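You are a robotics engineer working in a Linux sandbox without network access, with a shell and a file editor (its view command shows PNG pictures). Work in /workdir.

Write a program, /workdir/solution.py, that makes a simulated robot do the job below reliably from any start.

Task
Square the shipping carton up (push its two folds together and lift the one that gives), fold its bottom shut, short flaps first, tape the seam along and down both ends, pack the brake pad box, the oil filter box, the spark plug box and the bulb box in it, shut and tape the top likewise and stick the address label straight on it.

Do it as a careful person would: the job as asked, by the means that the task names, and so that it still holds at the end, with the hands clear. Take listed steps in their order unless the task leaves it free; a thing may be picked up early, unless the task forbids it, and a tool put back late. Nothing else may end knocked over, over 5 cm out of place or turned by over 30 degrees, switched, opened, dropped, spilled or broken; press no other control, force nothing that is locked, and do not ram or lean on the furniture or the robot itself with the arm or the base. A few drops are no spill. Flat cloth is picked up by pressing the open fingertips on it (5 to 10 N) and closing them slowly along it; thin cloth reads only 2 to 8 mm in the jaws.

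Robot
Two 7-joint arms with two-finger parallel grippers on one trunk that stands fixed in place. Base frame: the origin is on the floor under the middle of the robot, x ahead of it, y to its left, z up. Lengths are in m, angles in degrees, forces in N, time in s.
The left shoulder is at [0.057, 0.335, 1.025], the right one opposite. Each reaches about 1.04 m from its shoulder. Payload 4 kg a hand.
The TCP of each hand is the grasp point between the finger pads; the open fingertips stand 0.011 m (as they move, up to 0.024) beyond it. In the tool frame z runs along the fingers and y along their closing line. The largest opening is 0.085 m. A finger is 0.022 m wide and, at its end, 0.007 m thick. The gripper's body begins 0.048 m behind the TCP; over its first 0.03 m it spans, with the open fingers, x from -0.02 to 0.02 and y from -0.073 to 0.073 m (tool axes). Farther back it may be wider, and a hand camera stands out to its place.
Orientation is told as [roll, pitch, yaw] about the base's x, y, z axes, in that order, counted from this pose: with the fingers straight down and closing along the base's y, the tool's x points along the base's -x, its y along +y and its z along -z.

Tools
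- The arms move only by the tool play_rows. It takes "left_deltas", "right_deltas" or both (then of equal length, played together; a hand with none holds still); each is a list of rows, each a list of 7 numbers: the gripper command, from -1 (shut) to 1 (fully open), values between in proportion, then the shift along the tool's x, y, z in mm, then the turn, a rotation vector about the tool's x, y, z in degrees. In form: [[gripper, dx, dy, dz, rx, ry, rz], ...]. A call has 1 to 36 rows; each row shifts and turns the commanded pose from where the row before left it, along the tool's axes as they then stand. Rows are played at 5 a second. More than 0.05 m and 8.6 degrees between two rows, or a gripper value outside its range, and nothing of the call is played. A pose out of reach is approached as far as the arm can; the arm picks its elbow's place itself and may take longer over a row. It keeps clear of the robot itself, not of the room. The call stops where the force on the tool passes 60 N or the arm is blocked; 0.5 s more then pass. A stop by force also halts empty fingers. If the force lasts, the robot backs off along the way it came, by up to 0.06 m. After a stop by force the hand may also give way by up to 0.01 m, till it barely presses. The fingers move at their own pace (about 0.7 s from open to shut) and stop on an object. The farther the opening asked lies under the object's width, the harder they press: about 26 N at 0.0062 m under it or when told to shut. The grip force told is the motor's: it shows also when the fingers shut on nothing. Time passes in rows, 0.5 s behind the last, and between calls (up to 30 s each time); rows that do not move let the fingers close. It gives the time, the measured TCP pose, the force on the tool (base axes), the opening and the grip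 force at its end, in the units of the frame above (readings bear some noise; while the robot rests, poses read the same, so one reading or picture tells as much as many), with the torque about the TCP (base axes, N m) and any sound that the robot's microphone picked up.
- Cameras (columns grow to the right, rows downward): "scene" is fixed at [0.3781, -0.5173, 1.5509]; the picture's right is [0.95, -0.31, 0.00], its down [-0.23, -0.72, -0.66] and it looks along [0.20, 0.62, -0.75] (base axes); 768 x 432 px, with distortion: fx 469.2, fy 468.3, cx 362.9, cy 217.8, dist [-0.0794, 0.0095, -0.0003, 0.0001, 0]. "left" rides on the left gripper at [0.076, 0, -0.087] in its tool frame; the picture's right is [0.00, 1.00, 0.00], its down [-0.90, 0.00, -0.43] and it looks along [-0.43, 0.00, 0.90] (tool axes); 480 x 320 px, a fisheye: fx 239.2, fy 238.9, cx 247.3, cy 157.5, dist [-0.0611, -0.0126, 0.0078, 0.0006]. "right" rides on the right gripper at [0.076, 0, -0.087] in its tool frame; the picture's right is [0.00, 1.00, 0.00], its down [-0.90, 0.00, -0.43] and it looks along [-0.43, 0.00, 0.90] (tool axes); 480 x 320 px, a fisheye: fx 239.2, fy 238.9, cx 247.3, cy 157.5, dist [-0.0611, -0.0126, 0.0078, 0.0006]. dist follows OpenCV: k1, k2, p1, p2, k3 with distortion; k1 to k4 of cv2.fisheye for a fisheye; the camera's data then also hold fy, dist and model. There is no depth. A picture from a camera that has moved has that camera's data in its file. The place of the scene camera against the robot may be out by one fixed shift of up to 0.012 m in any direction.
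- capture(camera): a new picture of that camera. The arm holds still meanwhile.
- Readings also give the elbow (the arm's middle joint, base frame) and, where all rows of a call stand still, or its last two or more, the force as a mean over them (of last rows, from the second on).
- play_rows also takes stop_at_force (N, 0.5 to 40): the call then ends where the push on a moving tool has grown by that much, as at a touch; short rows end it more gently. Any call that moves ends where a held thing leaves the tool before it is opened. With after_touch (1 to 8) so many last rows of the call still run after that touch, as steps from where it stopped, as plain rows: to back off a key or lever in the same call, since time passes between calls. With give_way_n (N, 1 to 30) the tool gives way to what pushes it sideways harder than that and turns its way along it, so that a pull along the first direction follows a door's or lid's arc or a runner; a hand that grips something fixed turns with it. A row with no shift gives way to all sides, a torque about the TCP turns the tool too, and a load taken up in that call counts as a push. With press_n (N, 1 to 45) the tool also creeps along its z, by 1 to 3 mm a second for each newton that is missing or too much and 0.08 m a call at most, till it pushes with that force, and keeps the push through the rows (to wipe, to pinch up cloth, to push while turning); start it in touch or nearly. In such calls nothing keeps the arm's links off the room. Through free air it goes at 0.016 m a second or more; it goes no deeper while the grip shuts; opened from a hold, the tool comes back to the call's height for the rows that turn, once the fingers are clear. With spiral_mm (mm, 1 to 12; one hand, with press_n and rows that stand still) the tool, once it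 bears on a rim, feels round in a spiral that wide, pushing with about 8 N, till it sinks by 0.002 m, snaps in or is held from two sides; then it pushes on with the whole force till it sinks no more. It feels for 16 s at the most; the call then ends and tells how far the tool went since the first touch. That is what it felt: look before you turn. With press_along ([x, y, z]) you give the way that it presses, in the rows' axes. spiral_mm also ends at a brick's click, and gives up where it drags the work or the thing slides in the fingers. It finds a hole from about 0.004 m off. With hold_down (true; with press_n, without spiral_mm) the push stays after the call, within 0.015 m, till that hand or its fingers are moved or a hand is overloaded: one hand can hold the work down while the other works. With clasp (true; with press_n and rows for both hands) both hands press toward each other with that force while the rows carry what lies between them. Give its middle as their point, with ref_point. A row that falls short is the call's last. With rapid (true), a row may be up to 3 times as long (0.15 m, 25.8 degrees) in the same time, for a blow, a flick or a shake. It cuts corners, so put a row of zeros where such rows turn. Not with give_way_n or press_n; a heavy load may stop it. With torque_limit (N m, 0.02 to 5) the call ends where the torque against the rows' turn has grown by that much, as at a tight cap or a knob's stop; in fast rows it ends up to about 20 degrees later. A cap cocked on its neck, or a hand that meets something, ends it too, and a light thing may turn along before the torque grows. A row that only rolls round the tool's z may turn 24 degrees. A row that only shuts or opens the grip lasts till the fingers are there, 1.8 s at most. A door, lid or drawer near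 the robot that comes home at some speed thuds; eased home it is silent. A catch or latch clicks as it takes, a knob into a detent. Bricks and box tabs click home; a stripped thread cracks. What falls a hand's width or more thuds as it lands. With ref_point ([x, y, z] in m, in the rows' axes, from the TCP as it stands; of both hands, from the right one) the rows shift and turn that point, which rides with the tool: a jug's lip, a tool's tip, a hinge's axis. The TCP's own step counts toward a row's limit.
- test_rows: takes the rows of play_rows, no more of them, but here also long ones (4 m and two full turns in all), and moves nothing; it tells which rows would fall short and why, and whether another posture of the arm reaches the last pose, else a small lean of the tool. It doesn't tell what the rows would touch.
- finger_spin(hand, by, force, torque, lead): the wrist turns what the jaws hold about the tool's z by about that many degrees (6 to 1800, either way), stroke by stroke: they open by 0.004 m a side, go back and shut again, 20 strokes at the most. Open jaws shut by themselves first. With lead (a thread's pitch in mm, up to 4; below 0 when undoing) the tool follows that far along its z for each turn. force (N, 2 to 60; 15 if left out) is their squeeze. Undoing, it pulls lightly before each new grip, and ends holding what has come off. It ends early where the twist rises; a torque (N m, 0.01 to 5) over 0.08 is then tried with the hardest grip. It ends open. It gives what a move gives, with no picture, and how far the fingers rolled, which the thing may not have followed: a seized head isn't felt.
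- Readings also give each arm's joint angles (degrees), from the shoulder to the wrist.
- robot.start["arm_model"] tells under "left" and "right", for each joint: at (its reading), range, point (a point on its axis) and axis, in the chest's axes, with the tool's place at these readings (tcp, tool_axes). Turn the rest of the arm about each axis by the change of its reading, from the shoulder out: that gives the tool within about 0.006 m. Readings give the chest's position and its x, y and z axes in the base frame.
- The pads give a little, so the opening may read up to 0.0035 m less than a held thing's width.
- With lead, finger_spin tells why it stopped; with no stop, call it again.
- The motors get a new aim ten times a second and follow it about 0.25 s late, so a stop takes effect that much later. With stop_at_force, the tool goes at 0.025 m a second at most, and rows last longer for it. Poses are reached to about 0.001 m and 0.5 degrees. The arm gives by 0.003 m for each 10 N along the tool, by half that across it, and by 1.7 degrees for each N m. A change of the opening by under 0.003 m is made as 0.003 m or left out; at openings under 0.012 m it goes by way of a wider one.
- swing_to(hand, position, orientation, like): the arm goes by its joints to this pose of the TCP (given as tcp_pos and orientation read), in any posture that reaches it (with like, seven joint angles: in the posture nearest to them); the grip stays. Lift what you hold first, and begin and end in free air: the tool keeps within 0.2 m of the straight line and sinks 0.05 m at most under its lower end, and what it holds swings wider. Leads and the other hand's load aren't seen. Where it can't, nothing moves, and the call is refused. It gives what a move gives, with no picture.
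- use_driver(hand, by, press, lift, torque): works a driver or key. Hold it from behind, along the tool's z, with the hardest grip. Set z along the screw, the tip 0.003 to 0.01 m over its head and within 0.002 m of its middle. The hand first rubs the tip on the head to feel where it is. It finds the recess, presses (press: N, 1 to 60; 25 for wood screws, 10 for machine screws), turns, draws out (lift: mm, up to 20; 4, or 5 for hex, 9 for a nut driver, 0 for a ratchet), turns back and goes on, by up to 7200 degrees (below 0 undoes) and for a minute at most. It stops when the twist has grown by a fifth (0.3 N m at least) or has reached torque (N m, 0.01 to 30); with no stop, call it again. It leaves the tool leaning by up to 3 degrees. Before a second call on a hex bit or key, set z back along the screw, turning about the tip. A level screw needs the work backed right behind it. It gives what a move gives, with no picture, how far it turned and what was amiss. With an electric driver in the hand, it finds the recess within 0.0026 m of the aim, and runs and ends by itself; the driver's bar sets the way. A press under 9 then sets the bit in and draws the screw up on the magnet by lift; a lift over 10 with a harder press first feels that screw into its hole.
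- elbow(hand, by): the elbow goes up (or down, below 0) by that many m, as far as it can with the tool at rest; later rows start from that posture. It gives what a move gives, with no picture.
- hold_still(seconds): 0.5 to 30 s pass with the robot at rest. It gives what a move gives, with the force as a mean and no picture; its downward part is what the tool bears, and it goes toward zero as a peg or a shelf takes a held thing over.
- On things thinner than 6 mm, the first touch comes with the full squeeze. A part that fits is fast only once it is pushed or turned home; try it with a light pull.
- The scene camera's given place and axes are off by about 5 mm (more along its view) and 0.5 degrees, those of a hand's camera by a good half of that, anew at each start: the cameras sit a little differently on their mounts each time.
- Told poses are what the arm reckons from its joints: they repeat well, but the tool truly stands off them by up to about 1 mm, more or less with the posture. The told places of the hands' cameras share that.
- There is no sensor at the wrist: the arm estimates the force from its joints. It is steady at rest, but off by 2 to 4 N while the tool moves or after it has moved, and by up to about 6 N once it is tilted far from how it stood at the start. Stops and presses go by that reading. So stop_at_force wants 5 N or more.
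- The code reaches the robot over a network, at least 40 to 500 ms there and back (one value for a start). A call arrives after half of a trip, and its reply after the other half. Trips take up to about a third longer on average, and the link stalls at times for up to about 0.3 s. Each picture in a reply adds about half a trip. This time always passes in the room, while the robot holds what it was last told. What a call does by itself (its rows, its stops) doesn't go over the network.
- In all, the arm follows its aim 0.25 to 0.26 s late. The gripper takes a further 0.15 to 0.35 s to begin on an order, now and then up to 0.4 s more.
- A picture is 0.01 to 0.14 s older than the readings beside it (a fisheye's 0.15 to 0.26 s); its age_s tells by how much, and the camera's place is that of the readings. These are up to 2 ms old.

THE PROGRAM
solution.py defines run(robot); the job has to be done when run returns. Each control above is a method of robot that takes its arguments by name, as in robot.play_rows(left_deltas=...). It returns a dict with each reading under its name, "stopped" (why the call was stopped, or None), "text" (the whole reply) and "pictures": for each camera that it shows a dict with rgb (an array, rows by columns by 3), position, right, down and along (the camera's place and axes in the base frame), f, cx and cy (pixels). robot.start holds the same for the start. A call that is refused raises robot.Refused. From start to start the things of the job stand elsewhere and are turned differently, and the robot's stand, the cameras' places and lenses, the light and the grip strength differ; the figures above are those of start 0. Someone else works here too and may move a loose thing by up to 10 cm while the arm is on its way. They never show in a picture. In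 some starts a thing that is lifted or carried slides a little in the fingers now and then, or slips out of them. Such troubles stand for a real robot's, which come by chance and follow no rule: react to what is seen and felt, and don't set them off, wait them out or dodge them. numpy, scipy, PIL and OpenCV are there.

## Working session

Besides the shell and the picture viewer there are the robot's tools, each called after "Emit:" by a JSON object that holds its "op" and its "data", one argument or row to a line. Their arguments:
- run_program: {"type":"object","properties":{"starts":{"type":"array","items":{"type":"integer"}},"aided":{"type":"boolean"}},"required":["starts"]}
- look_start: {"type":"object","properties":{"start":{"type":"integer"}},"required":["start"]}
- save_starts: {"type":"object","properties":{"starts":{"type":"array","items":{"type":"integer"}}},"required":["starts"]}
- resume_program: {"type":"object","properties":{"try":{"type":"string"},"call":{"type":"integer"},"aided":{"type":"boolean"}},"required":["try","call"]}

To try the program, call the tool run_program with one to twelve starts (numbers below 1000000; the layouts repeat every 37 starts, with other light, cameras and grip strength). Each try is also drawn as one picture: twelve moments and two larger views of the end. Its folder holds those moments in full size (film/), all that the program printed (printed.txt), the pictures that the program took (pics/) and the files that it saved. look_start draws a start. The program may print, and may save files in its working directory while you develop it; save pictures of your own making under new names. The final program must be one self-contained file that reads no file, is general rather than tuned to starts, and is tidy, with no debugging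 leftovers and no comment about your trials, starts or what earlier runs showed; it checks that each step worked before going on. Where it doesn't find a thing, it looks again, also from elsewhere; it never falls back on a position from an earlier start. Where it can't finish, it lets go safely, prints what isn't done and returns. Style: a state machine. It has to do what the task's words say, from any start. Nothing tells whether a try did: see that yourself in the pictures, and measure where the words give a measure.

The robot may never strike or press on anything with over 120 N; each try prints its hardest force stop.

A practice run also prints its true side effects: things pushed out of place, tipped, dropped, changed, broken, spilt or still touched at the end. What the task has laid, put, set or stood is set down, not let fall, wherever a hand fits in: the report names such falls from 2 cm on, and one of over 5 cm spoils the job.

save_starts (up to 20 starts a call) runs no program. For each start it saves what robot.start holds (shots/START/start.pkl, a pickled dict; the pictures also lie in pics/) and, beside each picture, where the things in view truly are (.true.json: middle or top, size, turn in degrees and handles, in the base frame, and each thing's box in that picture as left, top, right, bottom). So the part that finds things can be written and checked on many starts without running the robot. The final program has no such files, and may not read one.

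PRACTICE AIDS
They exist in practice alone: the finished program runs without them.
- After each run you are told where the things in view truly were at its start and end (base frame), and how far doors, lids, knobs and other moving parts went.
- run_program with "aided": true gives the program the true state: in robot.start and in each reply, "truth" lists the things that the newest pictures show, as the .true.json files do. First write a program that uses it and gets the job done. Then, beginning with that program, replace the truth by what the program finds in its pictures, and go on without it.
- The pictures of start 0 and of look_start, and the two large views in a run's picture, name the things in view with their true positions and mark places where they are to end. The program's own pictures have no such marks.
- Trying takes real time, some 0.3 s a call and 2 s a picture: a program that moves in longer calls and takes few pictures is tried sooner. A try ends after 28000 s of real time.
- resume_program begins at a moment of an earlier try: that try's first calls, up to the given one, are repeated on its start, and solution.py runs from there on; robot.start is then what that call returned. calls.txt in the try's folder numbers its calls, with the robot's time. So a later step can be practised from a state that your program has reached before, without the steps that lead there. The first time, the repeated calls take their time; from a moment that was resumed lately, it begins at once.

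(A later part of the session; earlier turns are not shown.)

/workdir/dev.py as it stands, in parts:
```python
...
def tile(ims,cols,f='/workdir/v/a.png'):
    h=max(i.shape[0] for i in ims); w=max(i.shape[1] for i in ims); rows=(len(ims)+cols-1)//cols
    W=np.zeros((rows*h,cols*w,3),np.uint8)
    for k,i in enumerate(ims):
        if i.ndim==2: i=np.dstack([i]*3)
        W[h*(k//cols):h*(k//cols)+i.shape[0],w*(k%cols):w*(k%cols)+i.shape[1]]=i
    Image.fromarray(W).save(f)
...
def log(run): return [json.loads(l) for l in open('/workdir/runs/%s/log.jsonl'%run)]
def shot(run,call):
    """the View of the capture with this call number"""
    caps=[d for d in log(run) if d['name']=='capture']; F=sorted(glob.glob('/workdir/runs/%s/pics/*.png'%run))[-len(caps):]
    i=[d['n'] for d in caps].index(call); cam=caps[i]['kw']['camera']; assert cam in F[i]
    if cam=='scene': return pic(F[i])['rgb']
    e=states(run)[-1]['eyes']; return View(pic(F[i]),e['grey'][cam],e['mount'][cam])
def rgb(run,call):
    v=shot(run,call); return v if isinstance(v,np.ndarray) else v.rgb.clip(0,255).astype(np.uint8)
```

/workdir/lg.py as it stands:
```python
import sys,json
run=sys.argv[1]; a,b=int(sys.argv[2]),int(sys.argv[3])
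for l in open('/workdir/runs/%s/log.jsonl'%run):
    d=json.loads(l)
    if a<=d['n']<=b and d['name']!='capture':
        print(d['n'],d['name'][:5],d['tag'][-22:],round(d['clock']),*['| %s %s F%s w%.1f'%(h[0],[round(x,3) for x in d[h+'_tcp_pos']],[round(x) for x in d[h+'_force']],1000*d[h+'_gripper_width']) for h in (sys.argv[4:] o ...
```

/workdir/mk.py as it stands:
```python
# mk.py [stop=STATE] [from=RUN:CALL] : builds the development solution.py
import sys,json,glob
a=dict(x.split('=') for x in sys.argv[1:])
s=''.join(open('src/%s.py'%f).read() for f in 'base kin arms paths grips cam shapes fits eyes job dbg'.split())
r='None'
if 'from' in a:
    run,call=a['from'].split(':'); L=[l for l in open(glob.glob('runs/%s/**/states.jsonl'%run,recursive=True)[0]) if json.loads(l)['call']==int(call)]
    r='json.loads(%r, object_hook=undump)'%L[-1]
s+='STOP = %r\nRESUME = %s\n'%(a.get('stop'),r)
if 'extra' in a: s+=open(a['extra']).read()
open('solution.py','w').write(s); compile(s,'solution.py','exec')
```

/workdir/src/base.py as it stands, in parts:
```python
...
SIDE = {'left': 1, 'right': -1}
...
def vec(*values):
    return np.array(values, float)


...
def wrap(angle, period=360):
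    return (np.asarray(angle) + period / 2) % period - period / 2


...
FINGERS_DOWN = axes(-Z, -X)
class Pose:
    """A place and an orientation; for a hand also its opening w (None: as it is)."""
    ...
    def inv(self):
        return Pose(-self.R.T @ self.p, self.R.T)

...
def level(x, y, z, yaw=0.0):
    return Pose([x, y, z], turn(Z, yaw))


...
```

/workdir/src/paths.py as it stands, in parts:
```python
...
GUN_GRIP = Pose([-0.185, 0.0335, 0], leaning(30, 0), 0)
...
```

View /workdir/v/a.png

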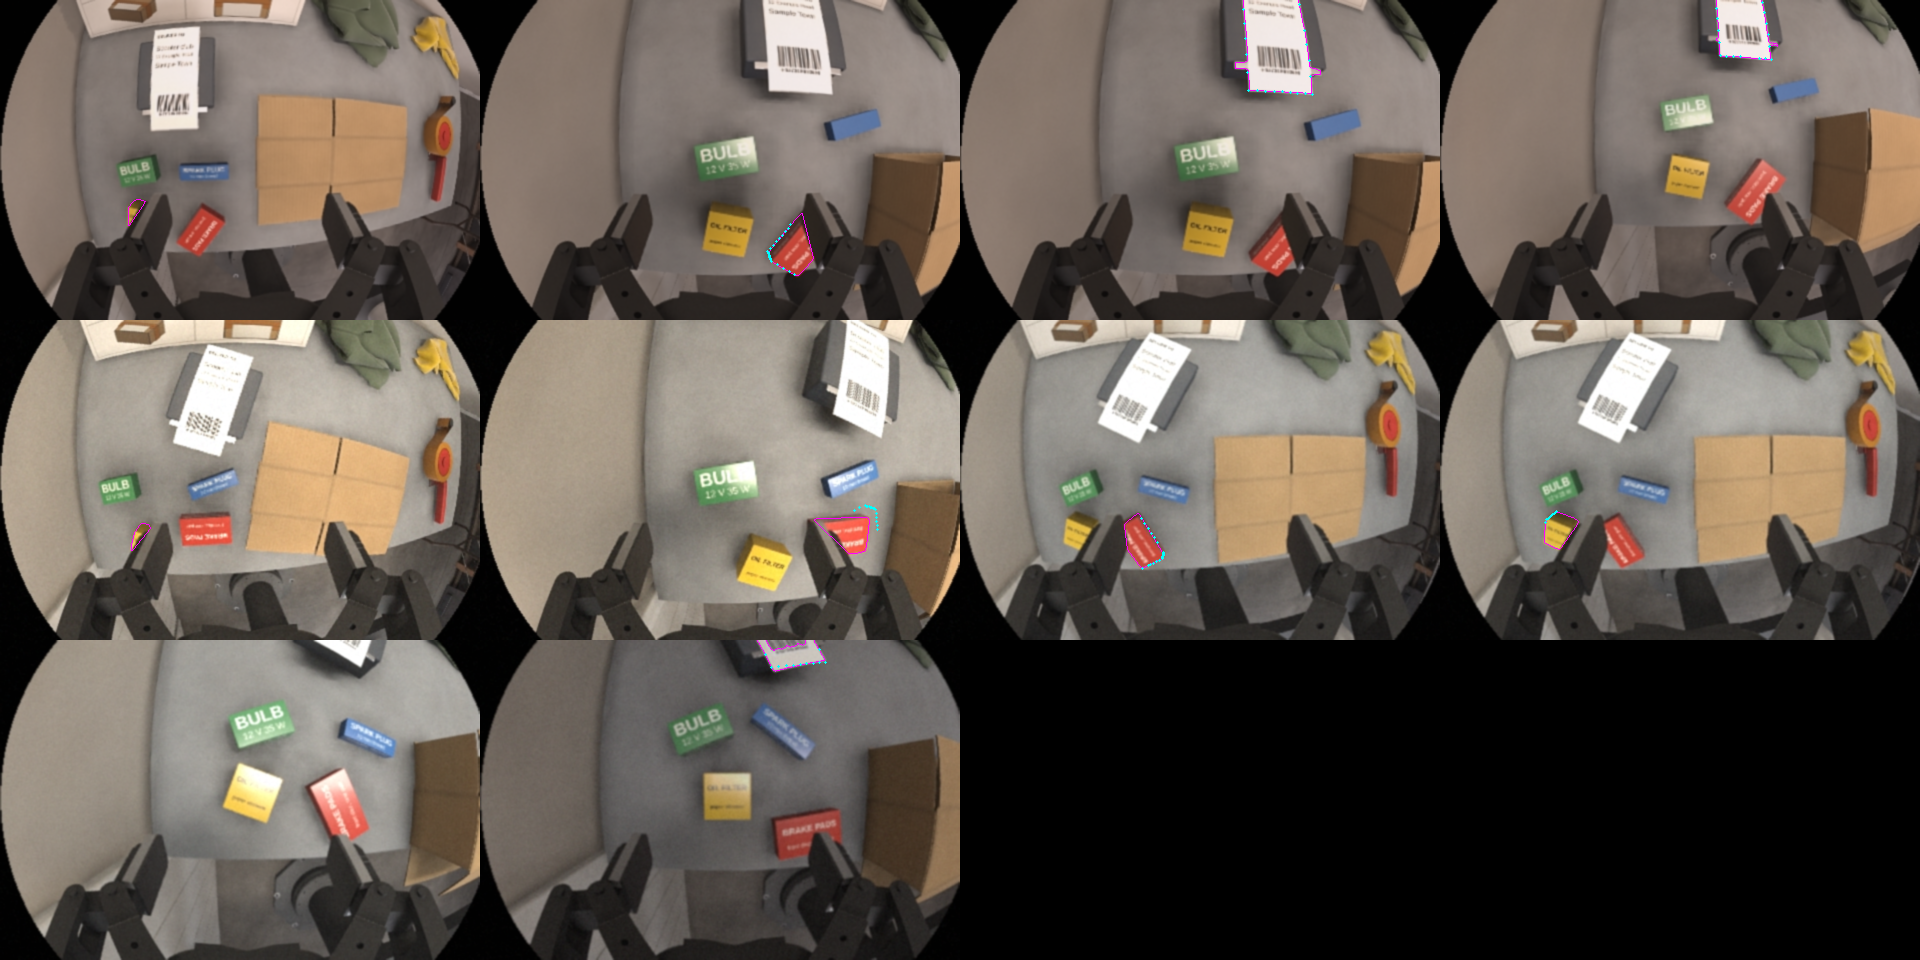

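```bash
cd /workdir && python3 mk.py from=047_start5:67
```

```text
(no output)
```

Emit:
{"op": "resume_program", "data": {
  "try": "047_start5",
  "call": 67,
  "aided": true
}}

```text
start 5: the program ran to its end; ended at 698 s after 234 calls; force stops 0; side effects: none; picture: runs/048_start5/film.png
truly, at the start (base frame, m): shipping carton middle [0.615, 0.01, 0.742], turned -90.0 degrees; brake pad box middle [0.491, 0.229, 0.755], turned 143.0 degrees; shipping carton inside top [0.572, 0.01, 0.818], turned -90.0 degrees; oil filter box middle [0.52, 0.335, 0.764], turned -102.0 degrees; spark plug box middle [0.605, 0.215, 0.753], turned -90.0 degrees; bulb box middle [0.61, 0.335, 0.759], turned -81.0 degrees; address label middle [0.762, 0.255, 0.815], turned -90.0 degrees; shipping carton back bottom flap middle [0.528, -0.14, 0.751], turned to 0.0 degrees (shut 90.0, open 0.0); shipping carton right bottom flap middle [0.532, -0.175, 0.744], turned to -0.0 degrees (shut 90.0, open 0.0); shipping carton front bottom flap middle [0.528, 0.01, 0.742], turned to 0.0 degrees (shut 90.0, open 0.0); shipping carton left bottom flap middle [0.532, 0.045, 0.748], turned to 0.0 degrees (shut 90.0, open 0.0); shipping carton back wall middle [0.614, -0.14, 0.751], turned to 178.0 degrees (shut 90.0, open 0.0); shipping carton right wall middle [0.614, -0.175, 0.744], turned to 2.0 degrees (shut 90.0, open 0.0); shipping carton left wall middle [0.615, 0.045, 0.748], turned to 2.0 degrees (shut 90.0, open 0.0); label feeder middle [0.765, 0.255, 0.777], turned -90.0 degrees; shipping carton back top flap middle [0.701, -0.14, 0.751], turned to 0.0 degrees (shut 90.0, open 0.0)
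truly, at the end (base frame, m): address label middle [0.589, -0.082, 0.84], turned 179.0 degrees; shipping carton left top flap middle [0.549, -0.006, 0.834], turned to 90.0 degrees (shut 90.0, open 0.0); shipping carton right top flap middle [0.547, -0.154, 0.834], turned to 90.0 degrees (shut 90.0, open 0.0); shipping carton back top flap middle [0.509, -0.08, 0.838], turned to 90.2 degrees (shut 90.0, open 0.0); shipping carton left wall middle [0.549, 0.032, 0.79], turned to 89.8 degrees (shut 90.0, open 0.0); shipping carton right wall middle [0.547, -0.192, 0.79], turned to 89.8 degrees (shut 90.0, open 0.0); shipping carton front top flap middle [0.587, -0.08, 0.838], turned to 90.3 degrees (shut 90.0, open 0.0); shipping carton back wall middle [0.471, -0.08, 0.79], turned to 90.2 degrees (shut 90.0, open 0.0); red tape gun middle [0.639, -0.4, 0.769], turned 0.0 degrees; label feeder middle [0.741, 0.255, 0.777], turned -90.0 degrees
truly, parts that move: shipping carton back bottom flap turns from 90 (shut) to 0 (open) degrees: 0 at the start, 0 to 90.3 on the way, 90 at the end; shipping carton right bottom flap turns from 90 (shut) to 0 (open) degrees: -0 at the start, -0 to 94.2 on the way, 89.7 at the end; shipping carton front bottom flap turns from 90 (shut) to 0 (open) degrees: 0 at the start, 0 to 90.3 on the way, 90.1 at the end; shipping carton left bottom flap turns from 90 (shut) to 0 (open) degrees: 0 at the start, 0 to 104.5 on the way, 89.7 at the end; shipping carton back wall turns from 90 (shut) to 0 (open) degrees: 178 at the start, 90.1 to 178 on the way, 90.2 at the end; shipping carton right wall turns from 90 (shut) to 0 (open) degrees: 2 at the start, 2 to 89.9 on the way, 89.8 at the end; shipping carton left wall turns from 90 (shut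) to 0 (open) degrees: 2 at the start, 2 to 89.9 on the way, 89.8 at the end; shipping carton back top flap turns from 90 (shut) to 0 (open) degrees: 0 at the start, -0.6 to 90.3 on the way, 90.2 at the end
```

```bash
cd /workdir && cat runs/048_start5/out.txt | cut -c1-200
```

```text
# tape call 67 t 159.2
  ! 74 tape:1115 stopped in row 13 (left hand): the held thing left the tool
  ! 82 tape:1123 stopped in row 2 (left hand): the held thing left the tool
   see 95 carton [0.5829, -0.0831, 0.8643, 46.7949] [84.64 89.62 88.81 89.64] 0.92 | true [0.5815, -0.0825, 0.864] 46.8 Kbf=90.3 fbf=90.3 ftf=0.7 lbf=90 lw=89.8 rbf=90
# turn_over call 103 t 266.0
   see 106 carton [0.5527, -0.0812, 0.8643, -0.2233] [86.83 90.17 86.92 90.1 ] 0.96 | true [0.5515, -0.0805, 0.864] 0.3 Kbf=90.3 fbf=90.3 lbf=90 lw=89.8 rbf=90
   see 115 carton [0.542, -0.0816, 0.79, -0.7575] [1.13 1.56 1.8  2.19] 0.95 | true [0.5405, -0.081, 0.79] -0.3 Ktf=1 lbf=89.9 lw=89.8 rbf=89.9
# pack call 121 t 306.9
   see 124 carton [0.5345, 0.0026, 0.79, -0.328] [1.28 1.76 1.99 2.29] 0.97 | true [0.533, 0.003, 0.79] 0.5 Ktf=1 lbf=89.9 lw=89.8 rbf=89.9
   see 126 bulb box [0.6118, 0.3352, 0.759, 98.8009] [0.07 0.04 0.04] 1.0 | true ([0.61, 0.335, 0.759], -81.0, 0, '')
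# pack call 140 t 345.9
   see 143 carton [0.5357, 0.0029, 0.79, -0.6907] [0.4  2.11 1.62 1.98] 0.97 | true [0.534, 0.003, 0.79] 0.0 lbf=89.9 lw=89.8 rbf=89.9
   see 145 spark plug box [0.6565, 0.1544, 0.753, 105.0829] [0.08 0.03 0.03] 1.0 | true ([0.655, 0.156, 0.753], -74.0, 90, '')
   see 147 spark plug box [0.6563, 0.1553, 0.753, 105.4022] [0.08 0.03 0.03] 1.0 | true ([0.655, 0.156, 0.753], -74.0, 90, '')
# pack call 161 t 387.8
   see 164 carton [0.5353, 0.0021, 0.79, -0.9475] [-0.47  1.54  1.66  2.3 ] 0.97 | true [0.534, 0.0025, 0.79] 0.0 Ktf=-0.6 lbf=89.9 lw=89.8 rbf=89.9
   see 166 oil filter box [0.5217, 0.3348, 0.764, 78.5275] [0.05 0.05 0.05] 1.0 | true ([0.52, 0.335, 0.764], -102.0, 0, '')
   see 168 oil filter box [0.5226, 0.3351, 0.764, 77.5438] [0.05 0.05 0.05] 1.0 | true ([0.52, 0.335, 0.764], -102.0, 0, '')
# pack call 179 t 420.2
   see 182 carton [0.5355, 0.0015, 0.79, -0.8535] [-0.46  2.22  1.77  2.17] 0.97 | true [0.534, 0.0025, 0.79] 0.0 Ktf=-0.6 lbf=89.9 lw=89.8 rbf=89.9
   see 184 brake pad box [0.4931, 0.2285, 0.755, 143.3429] [0.09 0.05 0.03] 1.0 | true ([0.491, 0.229, 0.755], 143.0, 0, '')
# fold call 195 t 450.5
   see 198 carton [0.5353, 0.0021, 0.79, -1.0123] [-0.3   1.77  1.56  2.2 ] 0.96 | true [0.534, 0.0025, 0.79] 0.0 Ktf=-0.6 lbf=89.9 lw=89.8 rbf=89.9
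   dbg 203 Kbf=90.2 Ktf=2.8 fbf=90.2 ltf=108.7 rbf=89.9 rtf=92.7
   dbg 208 Kbf=90.1 Ktf=2.4 fbf=90.1 ftf=90.3 ltf=107.5 rbf=89.8 rtf=90
   dbg 213 Kbf=90.1 Ktf=90.3 fbf=90.1 ftf=90.3 ltf=90 rbf=89.8 rtf=90
   see 219 carton [0.5361, 0.0015, 0.79, -0.5053] [51.91 90.3  52.79 90.2 ] 0.99 | true [0.5345, 0.002, 0.79] -0.3 Ktf=50.7 fbf=90.1 ftf=52.2 lbf=89.8 ltf=87.2 lw=89.8 rbf=89.8 rtf=87.1
# take_gun call 226 t 511.1
   see 229 carton [0.5814, -0.0809, 0.79, 45.2592] [50.67 90.   52.86 90.  ] 0.98 | true [0.58, -0.0805, 0.79] 45.2 Kbf=90 Ktf=50.5 ftf=51.9 ltf=87.2 lw=89.8 rbf=89.7 rtf=87
   see 231 tape gun [0.7775, -0.4505, 0.769, -0.1257] [] 0.96 | true ([0.639, -0.398, 0.769], 0.0, 0, [[0.545, -0.415, 0.769]])
# tape call 236 t 529.1
   see 261 carton [0.5867, -0.0838, 0.79, 46.007] [89.51 89.5  87.86 89.96] 1.0 | true [0.5855, -0.0835, 0.79] 46.1 Ktf=90.3 ftf=90.3 ltf=90 lw=89.8 rtf=90
# take_label call 268 t 624.0
   see 271 carton [0.5494, -0.0805, 0.79, -0.7715] [89.39 90.39 90.39 89.77] 1.0 | true [0.548, -0.08, 0.79] -0.5 Ktf=90.3 ftf=90.3 ltf=90 lw=89.8 rtf=90
   see 273 label [0.7637, 0.2542, 0.815, 0.0186] [] 0.94 | true ([0.762, 0.255, 0.815], -90.0, 0, '')
# stick_label call 279 t 648.0
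   dbg 282 [0.548, -0.08, 0.79] -0.5 Ktf=90.3 ftf=90.3 lw=89.8 rtf=90
   dbg 284 [0.548, -0.08, 0.79] -0.5 Ktf=90.3 ftf=90.3 lw=89.8 rtf=90
   dbg 289 [0.548, -0.08, 0.79] -0.5 Ktf=90.2 ftf=90.3 lw=89.8 rtf=90
  ! 290 stick_label:1225 stopped in row 4 (right hand): the held thing left the tool
   see 301 carton [0.5492, -0.0805, 0.79, -0.8904] [88.75 90.55 90.31 90.19] 0.93 | true [0.548, -0.08, 0.79] -0.5 Ktf=90.2 ftf=90.3 ltf=90 lw=89.8 rtf=90
# None call 301 t 697.4
```

View /workdir/runs/048_start5/film.png

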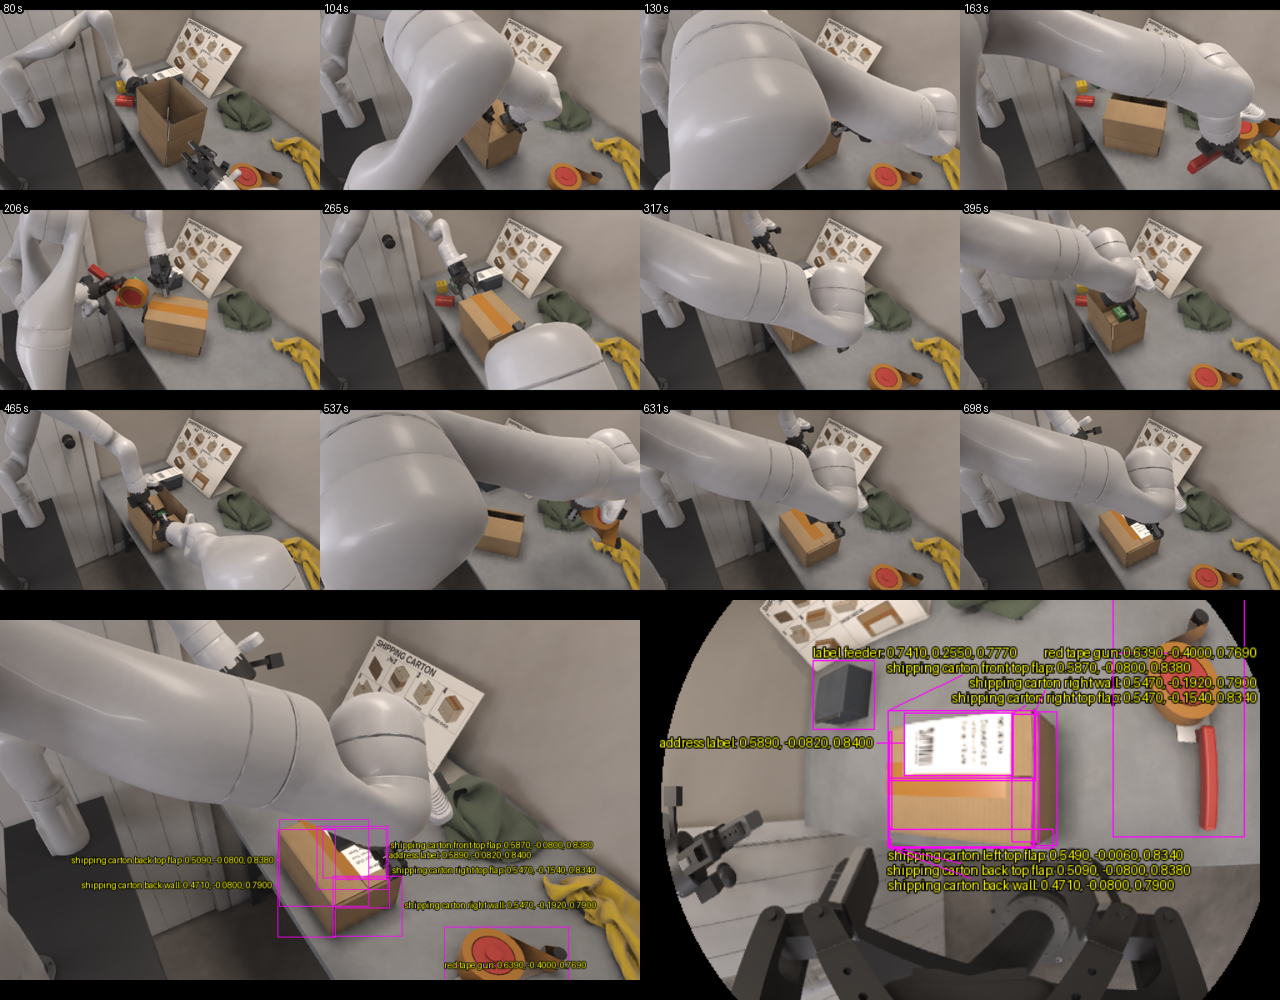

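```bash
cd /workdir && cat > things.py <<'E'
# things.py RUN [name-part ...] : where things moved, in the carton's frame when near it
from dev import *
run=sys.argv[1]; last={}; C=None
for d in log(run):
    T={t['name']:t for t in d.get('truth',[]) if 'centre' in t}
    if 'shipping carton left wall' in T and 'shipping carton right wall' in T:
        a,b=(vec(*T['shipping carton %s wall'%s]['centre']) for s in SIDE); C=level(*(a+b)/2,np.degrees(np.arctan2(b[0]-a[0],a[1]-b[1])))
    for n,t in T.items():
        if any(w in n for w in sys.argv[2:]) and 'carton' not in n:
            k=np.r_[np.multiply(t['centre'],1000),t['yaw'],t['tilt']]
            if n not in last or abs(k-last[n]).max()>2.5:
                rel=C and np.linalg.norm(C.p-t['centre'])<0.13
                print(d['n'],d['tag'][-12:],n[:9],('in %s %d'%((1000*(C.inv()@t['centre'])).round().astype(int),wrap(t['yaw']-C.yaw,180)) if rel else k[:4].astype(int)),'tilt',t['tilt']); last[n]=k
E
python3 things.py 048_start5 box label | cut -c1-100
```

```text
67  brake pad [491 229 755 143] tilt 0
67  oil filte [ 520  335  764 -102] tilt 0
67  spark plu [655 156 753 -74] tilt 90
67  address l [762 255 815 -90] tilt 0
76 _in_hand:930 bulb box [610 335 759 -81] tilt 0
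85 tape:1125 label fee [765 255 777 -90] tilt 0
133 pack:1174 bulb box [535  51 965 -90] tilt 5
134 pack:1175 bulb box in [15 49 33] 89 tilt 5
135 pack:1176 bulb box in [ 15  48 -21] 89 tilt 5
136 pack:1178 bulb box in [ 15  48 -24] 89 tilt 0
139 pack:1184 bulb box in [ 55  48 -24] 89 tilt 0
154 pack:1174 spark plu [535   0 964  89] tilt 87
155 pack:1175 spark plu in [ 15 -52  27] 89 tilt 87
156 pack:1176 spark plu in [ 15 -51 -27] 89 tilt 87
157 pack:1178 spark plu in [ 15 -51 -30] 89 tilt 90
160 pack:1184 spark plu in [ 59 -52 -30] -90 tilt 90
175 pack:1174 oil filte [532   0 962  -1] tilt 6
176 pack:1175 oil filte in [-16 -50  37] -1 tilt 6
177 pack:1176 oil filte in [-15 -50 -16] -1 tilt 6
178 pack:1178 oil filte in [-16 -50 -19] -1 tilt 0
191 pack:1174 brake pad [533  49 969  89] tilt 6
192 pack:1175 brake pad in [-14  46  30] 89 tilt 6
193 pack:1176 brake pad in [-15  46 -25] 89 tilt 6
194 pack:1178 brake pad in [-15  46 -28] 89 tilt 0
224 0/shift:1065 brake pad in [-14  47 -28] 88 tilt 0
224 0/shift:1065 oil filte in [-17 -50 -19] -1 tilt 0
229 1/carton:911 bulb box in [ 54  48 -24] 89 tilt 0
249 tape:1122 oil filte in [-17 -49 -19] -1 tilt 0
278 e_label:1201 address l [763 255 820 -90] tilt 0
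279 e_label:1203 address l [697 254 933 -91] tilt 53
279 e_label:1203 label fee [741 255 777 -90] tilt 0
281 k_label:1213 address l [ 589 -103  954  179] tilt 50
282 4/debug:1274 address l [589 -98 951 179] tilt 56
283 k_label:1215 address l in [41 -4 59] 0 tilt 1
287 k_label:1221 address l in [41 -1 56] 0 tilt 1
290 k_label:1225 address l in [41 -2 50] 0 tilt 0
```

```bash
cd /workdir && cat > t.py <<'E'
from dev import *
ims=[cv2.resize(rgb('048_start5',c)[60:240,130:370],None,fx=2,fy=2,interpolation=cv2.INTER_CUBIC) for c in (105,106,114,115,260,261,270,271,300,301,197,198)]
tile(ims,4)
E
python3 t.py; python3 lg.py 048_start5 242 254;  python3 lg.py 048_start5 275 292
```

```text
242 play_ tape:1114 544 | l [0.525, -0.025, 0.945] F[-1, 1, 0] w85.1 | r [0.749, -0.246, 1.17] F[0, -1, -5] w22.0 
243 play_ tape:1115 548 | l [0.524, -0.024, 0.864] F[-6, 1, 21] w43.9 | r [0.748, -0.246, 1.17] F[0, -1, -5] w22.0 
245 play_ tape:1117 551 | l [0.524, -0.024, 0.864] F[-6, 1, 21] w43.9 | r [0.727, -0.225, 0.956] F[0, -1, -4] w22.0 
246 play_ tape:1119 558 | l [0.524, -0.024, 0.864] F[-6, 1, 21] w43.9 | r [0.63, -0.127, 1.043] F[4, -2, 10] w22.0 rip
247 play_ tape:1120 562 | l [0.584, 0.008, 0.865] F[-7, 5, 19] w1.3 | r [0.63, -0.127, 1.043] F[3, -2, 10] w22.0 
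248 play_ tape:1121 569 | l [0.584, 0.008, 0.865] F[-7, 5, 20] w1.3 | r [0.408, 0.091, 0.984] F[1, -1, 2] w22.3 rip, rip, rip, rip
249 play_ tape:1122 573 | l [0.587, 0.007, 0.864] F[-3, 2, 15] w1.3 | r [0.404, 0.094, 0.913] F[-2, 2, -4] w22.0 rip
250 play_ tape:1123 574 | l [0.587, 0.007, 0.864] F[-1, 0, 16] w1.3 | r [0.397, 0.102, 0.922] F[0, 0, -6] w22.0 
251 play_ tape:1124 577 | l [0.585, 0.207, 1.017] F[0, 0, 0] w2.0 | r [0.397, 0.102, 0.922] F[0, 0, -5] w22.0 
252 play_ tape:1125 580 | l [0.585, 0.207, 1.016] F[0, 0, 0] w2.0 | r [0.384, 0.114, 1.034] F[1, -1, -4] w22.0 
253 play_ tape:1126 585 | l [0.585, 0.207, 1.017] F[0, 1, 0] w2.0 | r [0.749, -0.246, 1.17] F[1, -2, -6] w22.0 snap
254 play_ tape:1127 590 | l [0.585, 0.207, 1.016] F[0, 0, 0] w2.0 | r [0.593, -0.416, 1.048] F[0, -1, -4] w22.0 
275 play_ take_label:1198 640 | l [0.642, 0.254, 0.949] F[-2, 2, -1] w24.5 | r [0.501, -0.226, 1.054] F[1, -1, -1] w85.1 
276 play_ take_label:1198 642 | l [0.642, 0.254, 0.823] F[-2, 1, -1] w24.5 | r [0.501, -0.226, 1.054] F[1, -1, -1] w85.1 
277 play_ take_label:1200 643 | l [0.675, 0.254, 0.823] F[-2, 1, -1] w24.5 | r [0.501, -0.226, 1.054] F[1, -1, -1] w85.1 
278 play_ take_label:1201 645 | l [0.676, 0.254, 0.829] F[-4, 2, 6] w0.4 | r [0.5, -0.226, 1.054] F[1, -1, -1] w85.1 
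279 play_ take_label:1203 648 | l [0.634, 0.254, 0.99] F[-2, 1, -2] w0.4 | r [0.501, -0.226, 1.054] F[1, 0, 0] w85.1 
280 play_ stick_label:1212 651 | l [0.634, 0.255, 0.99] F[-1, 2, -1] w0.4 | r [0.587, -0.23, 0.985] F[0, 0, -1] w34.7 
281 play_ stick_label:1213 654 | l [0.59, -0.035, 1.009] F[-1, 1, -1] w0.4 | r [0.587, -0.23, 0.985] F[0, -2, -1] w34.7 
283 play_ stick_label:1215 659 | l [0.59, 0.005, 0.863] F[1, 1, 0] w0.4 | r [0.587, -0.23, 0.985] F[0, -2, -1] w34.7 
285 play_ stick_label:1217 663 | l [0.59, 0.005, 0.863] F[2, 2, 0] w0.4 | r [0.59, -0.11, 0.865] F[-6, -4, 25] w32.8 
286 play_ stick_label:1220 664 | l [0.59, 0.005, 0.868] F[1, 1, 0] w12.1 | r [0.59, -0.11, 0.865] F[-6, -4, 25] w32.8 
287 play_ stick_label:1221 668 | l [0.59, 0.055, 0.867] F[1, 0, 1] w12.1 | r [0.59, -0.11, 0.865] F[-6, -4, 25] w32.8 
288 play_ stick_label:1222 669 | l [0.59, 0.085, 1.018] F[1, 1, 0] w12.1 | r [0.59, -0.11, 0.865] F[-6, -4, 25] w32.8 
290 play_ stick_label:1225 671 | l [0.59, 0.085, 1.016] F[0, 1, 0] w12.1 | r [0.589, -0.11, 0.88] F[0, 1, 0] w35.6 
291 play_ stick_label:1225 673 | l [0.59, 0.086, 1.017] F[0, 1, 0] w12.1 | r [0.588, -0.111, 0.885] F[0, 0, 0] w35.6 
292 play_ stick_label:1225 675 | l [0.59, 0.086, 1.017] F[0, 1, 0] w12.1 | r [0.588, -0.08, 0.885] F[-1, 0, -1] w35.6 
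```

View /workdir/v/a.png

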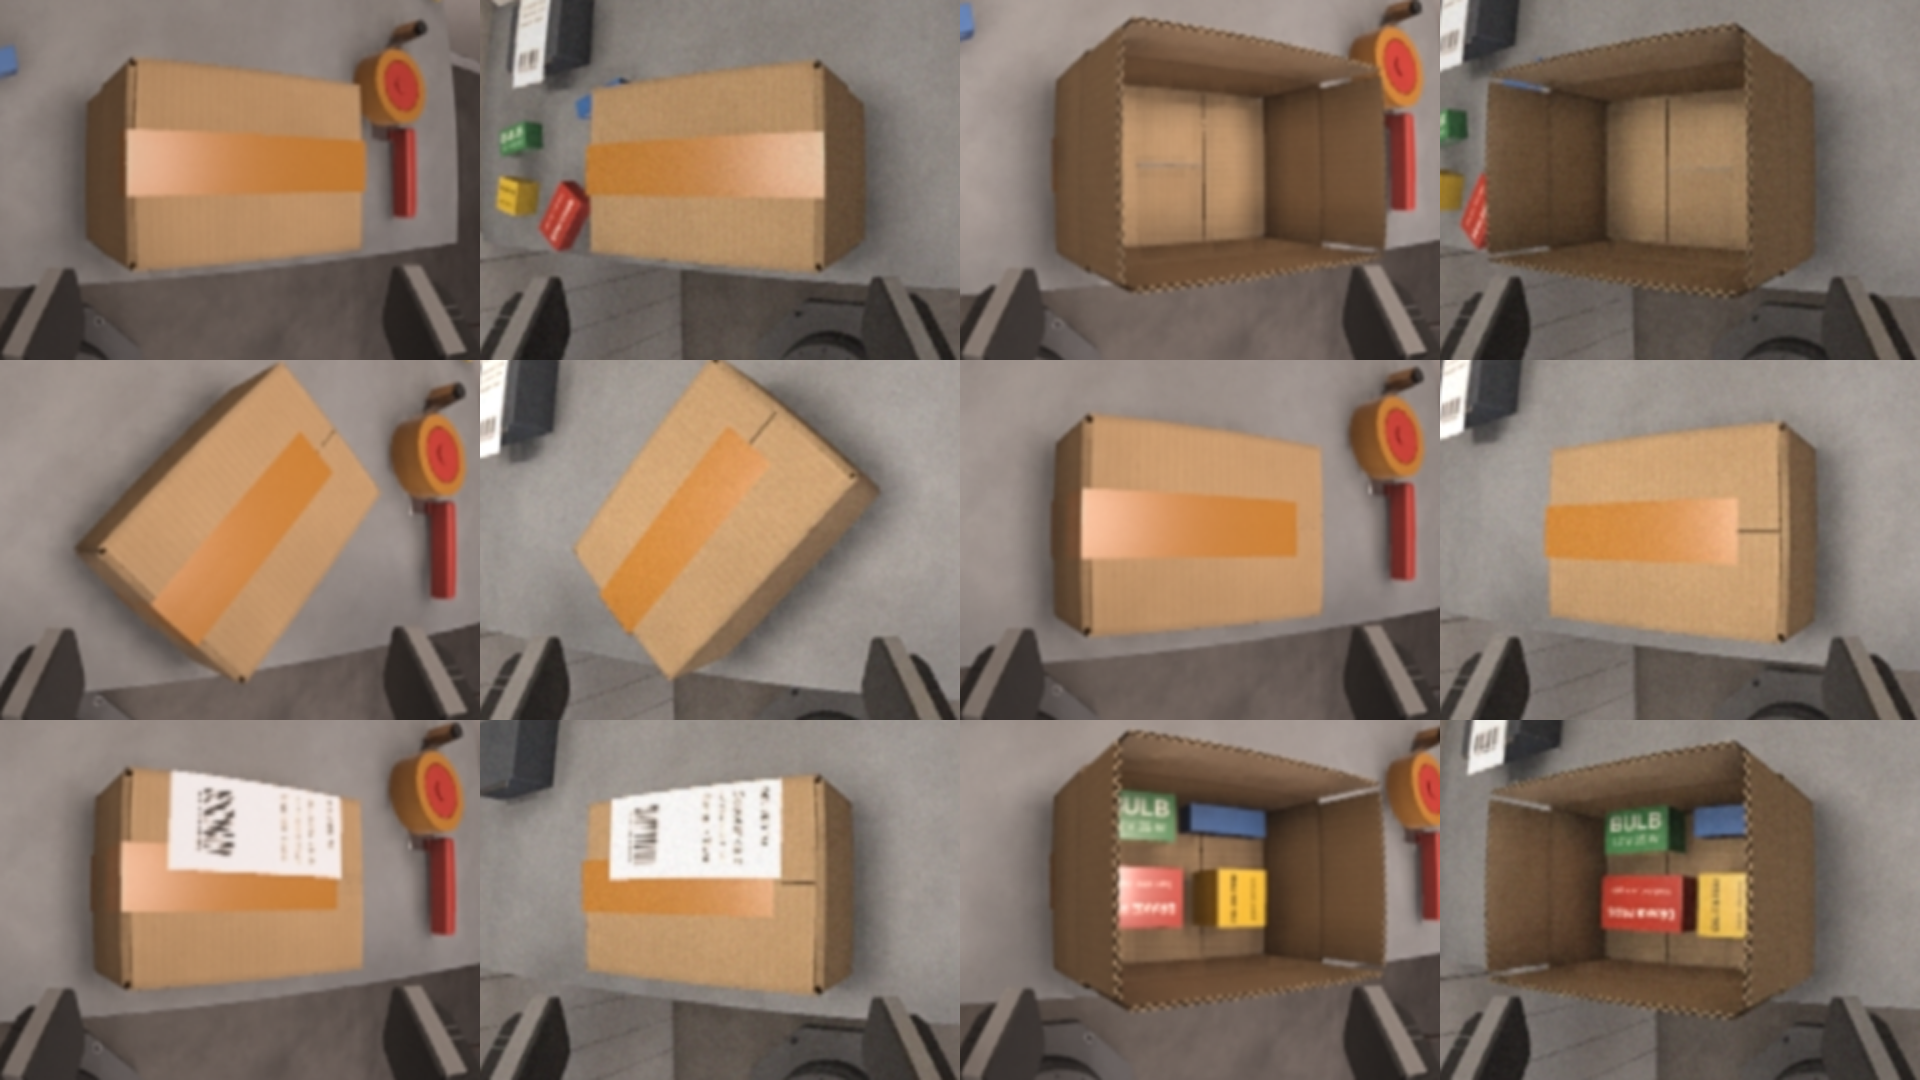

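```bash
cd /workdir && cat exp/gun.py | cut -c1-220; cat > t.py <<'E'
from dev import *
ims=[]
for c in (105,106,114,115,260,261,270,271):
    v=shot('048_start5',c); ims.append(cv2.resize(np.clip(v.saturation*300,0,255).astype(np.uint8)[60:240,130:370],None,fx=2,fy=2,interpolation=cv2.INTER_CUBIC))
ims+=[rgb('048_start5',c) for c in (76,244,231)]
tile(ims,4)
def pose(d,h): return Pose(d[h+'_tcp_pos'],Rot.from_euler('xyz',d[h+'_orientation'],degrees=True).as_matrix()@FINGERS_DOWN)
for d in log('048_start5'):
    if d['n'] in (68,76,77,78,80,81,86,235,244,245,246,248,249,253):
        for t in d['truth']:
            if 'gun' in t['name']:
                H=pose(d,'right')@GUN_GRIP.inv(); print(d['n'],(1000*(H.inv()@t['centre'])).round(1),(1000*(H.inv()@t['handles'][0])).round(1))
E
python3 t.py
```

```text
HOLD = Pose([-0.185, 0.0335, 0.0], turn(Y, -30) @ axes(-Z, X), 0.0)
def gun_true(T):
    t = T['red tape gun']; R = turn(Z, t['yaw'])
    return Pose(vec(*t['handles'][0]) + R @ vec(0.234, -0.0335, 0), R)
def gun(S, s, z, lean):
    """S: seam frame (origin top centre, y travel). roller centre at (s, z); handle leaning ahead by lean."""
    return S @ Pose([0, s, z], turn(X, -lean) @ np.column_stack([-Z, -Y, -X])) @ HOLD
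def holder(S, s, z, w, lean=25, x=0.0):
    return S @ tip_at([x, s, z], axes([0, -sind(lean), -cosd(lean)], -Y), w, x=-0.011)
def rep(b, tag):
    g = truth(b.last).get('red tape gun'); I = (b.pose('right') @ HOLD.inv()).inv()
    if g is None: return print(tag, 'gun unseen')
    c, h = I @ g['centre'], I @ g['handles'][0]
    print(tag, 'droop %.1f pry %.1f' % (np.degrees(np.arctan2(h[2] - c[2], c[0] - h[0])), np.degrees(np.arctan2(c[1] - h[1], c[0] - h[0])) - 10.3), np.round(h * 1000), b.last['right_gripper_width'], b.last['right_grasp_f
def support(R, w, n):
    """Offset from the TCP to the fingertip corner that lies foremost against normal n."""
    c = vec(0.011, w / 2 + 0.007, 0) * -np.clip(R.T @ n * 20, -1, 1) + tip_reach(w) * Z
    return R @ c
def touch(point, n, R, w): return Pose(np.asarray(point, float) - support(R, w, n), R, w)
def lab(b, tag):
    T = truth(b.last); l = T.get('address label'); f = T.get('label feeder')
    print(tag, l and (l['centre'], l['yaw'], l['tilt'], l['size']), f and f['centre'], b.last['left_force'], b.last['left_gripper_width'], b.last['left_grasp_force'])
68 [-140.6   50.4    0.4] [-233.7   33.     1.2]Traceback (most recent call last):
  File "/workdir/t.py", line 12, in <module>
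    H=pose(d,'right')@GUN_GRIP.inv(); print(d['n'],(1000*(H.inv()@t['centre'])).round(1),(1000*(H.inv()@t['handles'][0])).round(1))
      ~~~~^^^^^^^^^^^
  File "/workdir/t.py", line 7, in pose
    def pose(d,h): return Pose(d[h+'_tcp_pos'],Rot.from_euler('xyz',d[h+'_orientation'],degrees=True).as_matrix()@FINGERS_DOWN)
                               ~^^^^^^^^^^^^^^
KeyError: 'right_tcp_pos'
```

View /workdir/v/a.png

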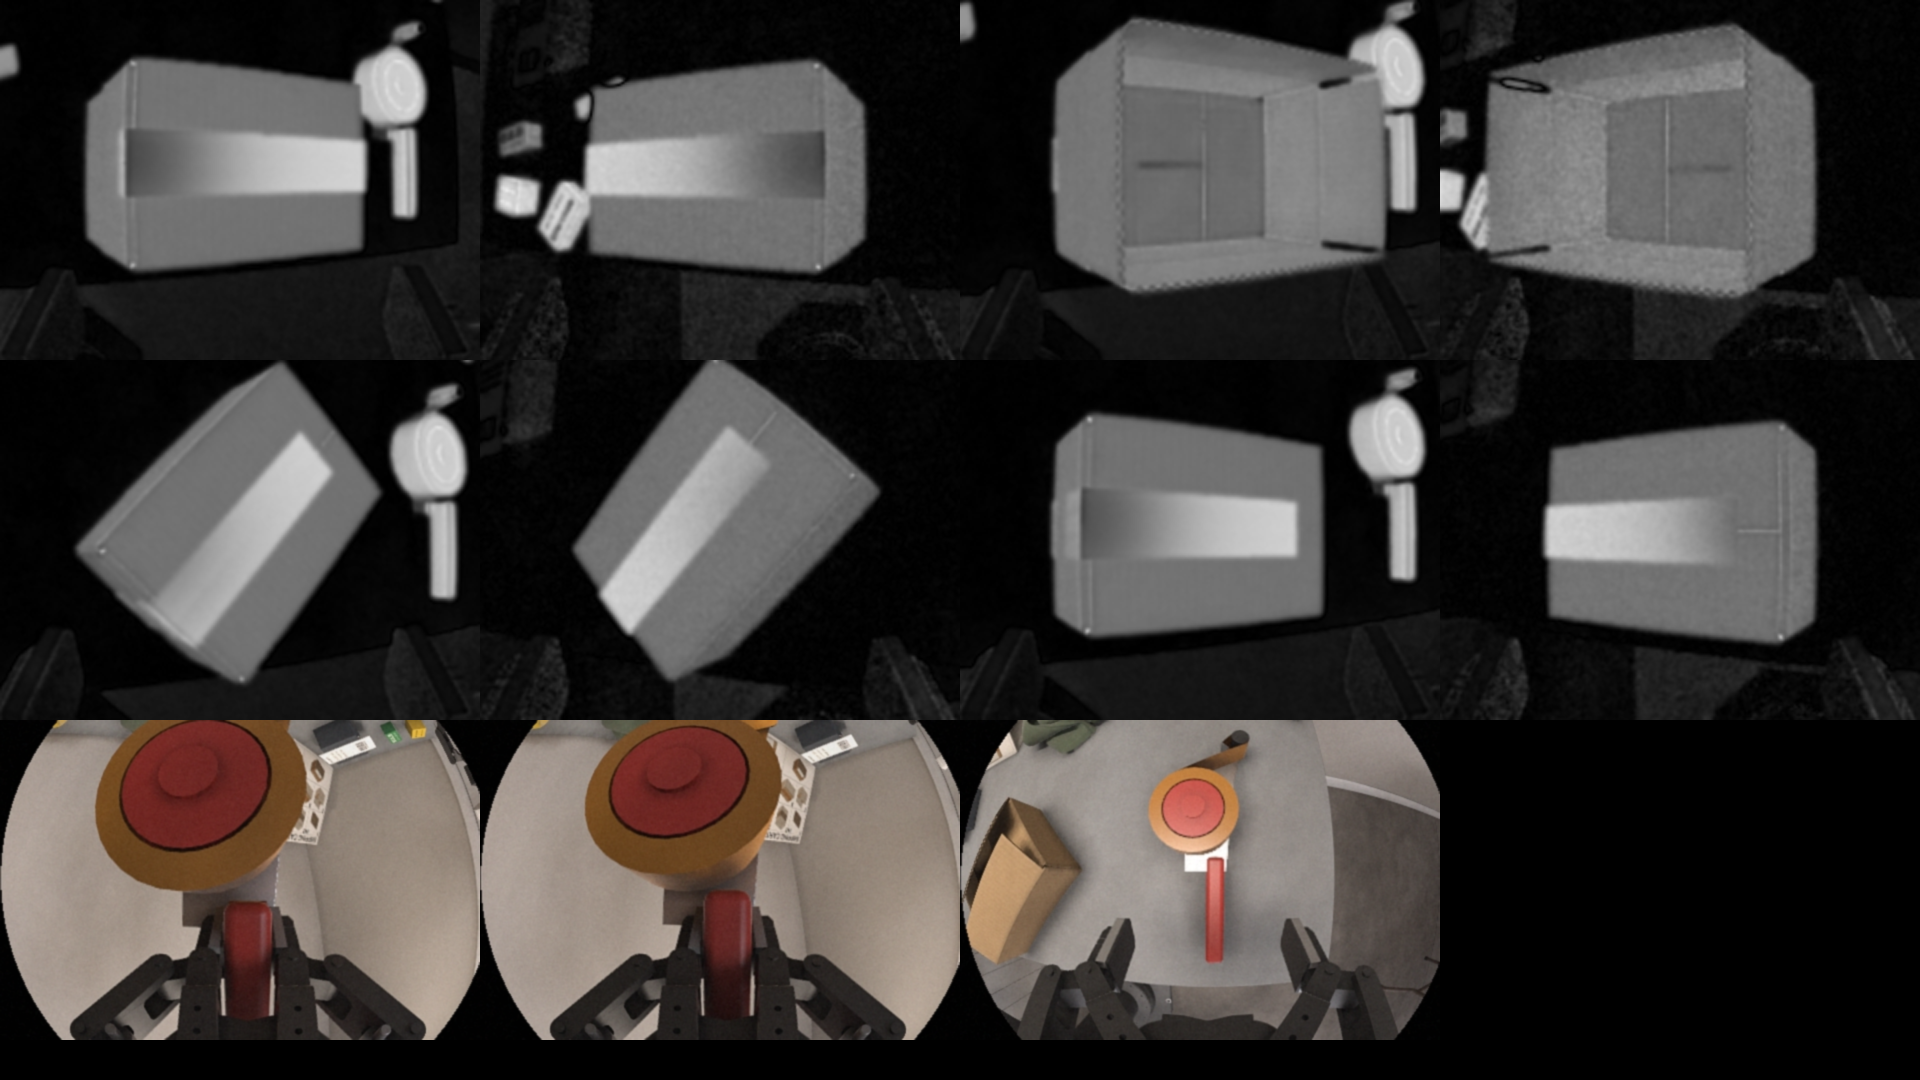

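```bash
cd /workdir && ls runs/048_start5/film | tr '\n' ' '; cat >> dev.py <<'E'
def hand_pose(d,h): return Pose(d[h+'_tcp_pos'],Rot.from_euler('xyz',d[h+'_orientation'],degrees=True).as_matrix()@FINGERS_DOWN)
E
cat > gunlog.py <<'E'
from dev import *
last=None
for d in log(sys.argv[1]):
    if 'right_tcp_pos' in d and abs(d['right_gripper_width']-0.022)<0.003:
        for t in d.get('truth',[]):
            if 'gun' in t['name']:
                I=(hand_pose(d,'right')@GUN_GRIP.inv()).inv(); c,h=I@t['centre'],I@t['handles'][0]; k=1000*np.r_[c,h]
                if last is None or abs(k-last).max()>1.5: print(d['n'],d['tag'][-10:],k.round(1),'droop %.1f pry %.1f'%(np.degrees(np.arctan2(h[2]-c[2],c[0]-h[0])),np.degrees(np.arctan2(c[1]-h[1],c[0]-h[0]))-10.3),d['right_grasp_force']); last=k
E
python3 gunlog.py 048_start5; cat > t.py <<'E'
from dev import *
F=sorted(glob.glob('runs/048_start5/film/*.png'))
ims=[np.array(Image.open(f).convert('RGB').resize((768,432))) for f in F[5:12]]+[rgb('048_start5',289)]
tile([cv2.resize(i[170:410,290:530],None,fx=2,fy=2,interpolation=cv2.INTER_CUBIC) for i in ims],4)
E
python3 t.py
```

```text
00_80s.png 01_104s.png 02_130s.png 03_163s.png 04_206s.png 05_265s.png 06_317s.png 07_395s.png 08_465s.png 09_537s.png 10_631s.png 11_698s.png 67  [-140.4   50.4    0.4 -234.5   33.     0.1] droop -0.2 pry 0.2 40.8
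81 tape:1122 [-140.4   51.4    0.8 -233.9   34.9   -0.4] droop -0.7 pry -0.3 40.5
85 tape:1125 [-140.4   50.6    1.8 -234.1   33.4   -0.3] droop -1.3 pry 0.1 41.2
235 e_gun:1100 [-138.4   50.7   -0.2 -231.5   33.1   -0.2] droop 0.0 pry 0.5 40.8
236 e_gun:1102 [-136.6   50.2   -5.2 -229.7   33.4    6.5] droop 7.2 pry -0.1 41.0
246 tape:1119 [-137.1   50.1   -2.2 -231.1   34.     2.9] droop 3.1 pry -0.6 40.9
248 tape:1121 [-138.8   52.2   -0.4 -232.3   32.9   -0.9] droop -0.3 pry 1.4 40.8
249 tape:1122 [-138.7   50.6    0.1 -232.8   34.    -0.9] droop -0.6 pry -0.3 40.9
```

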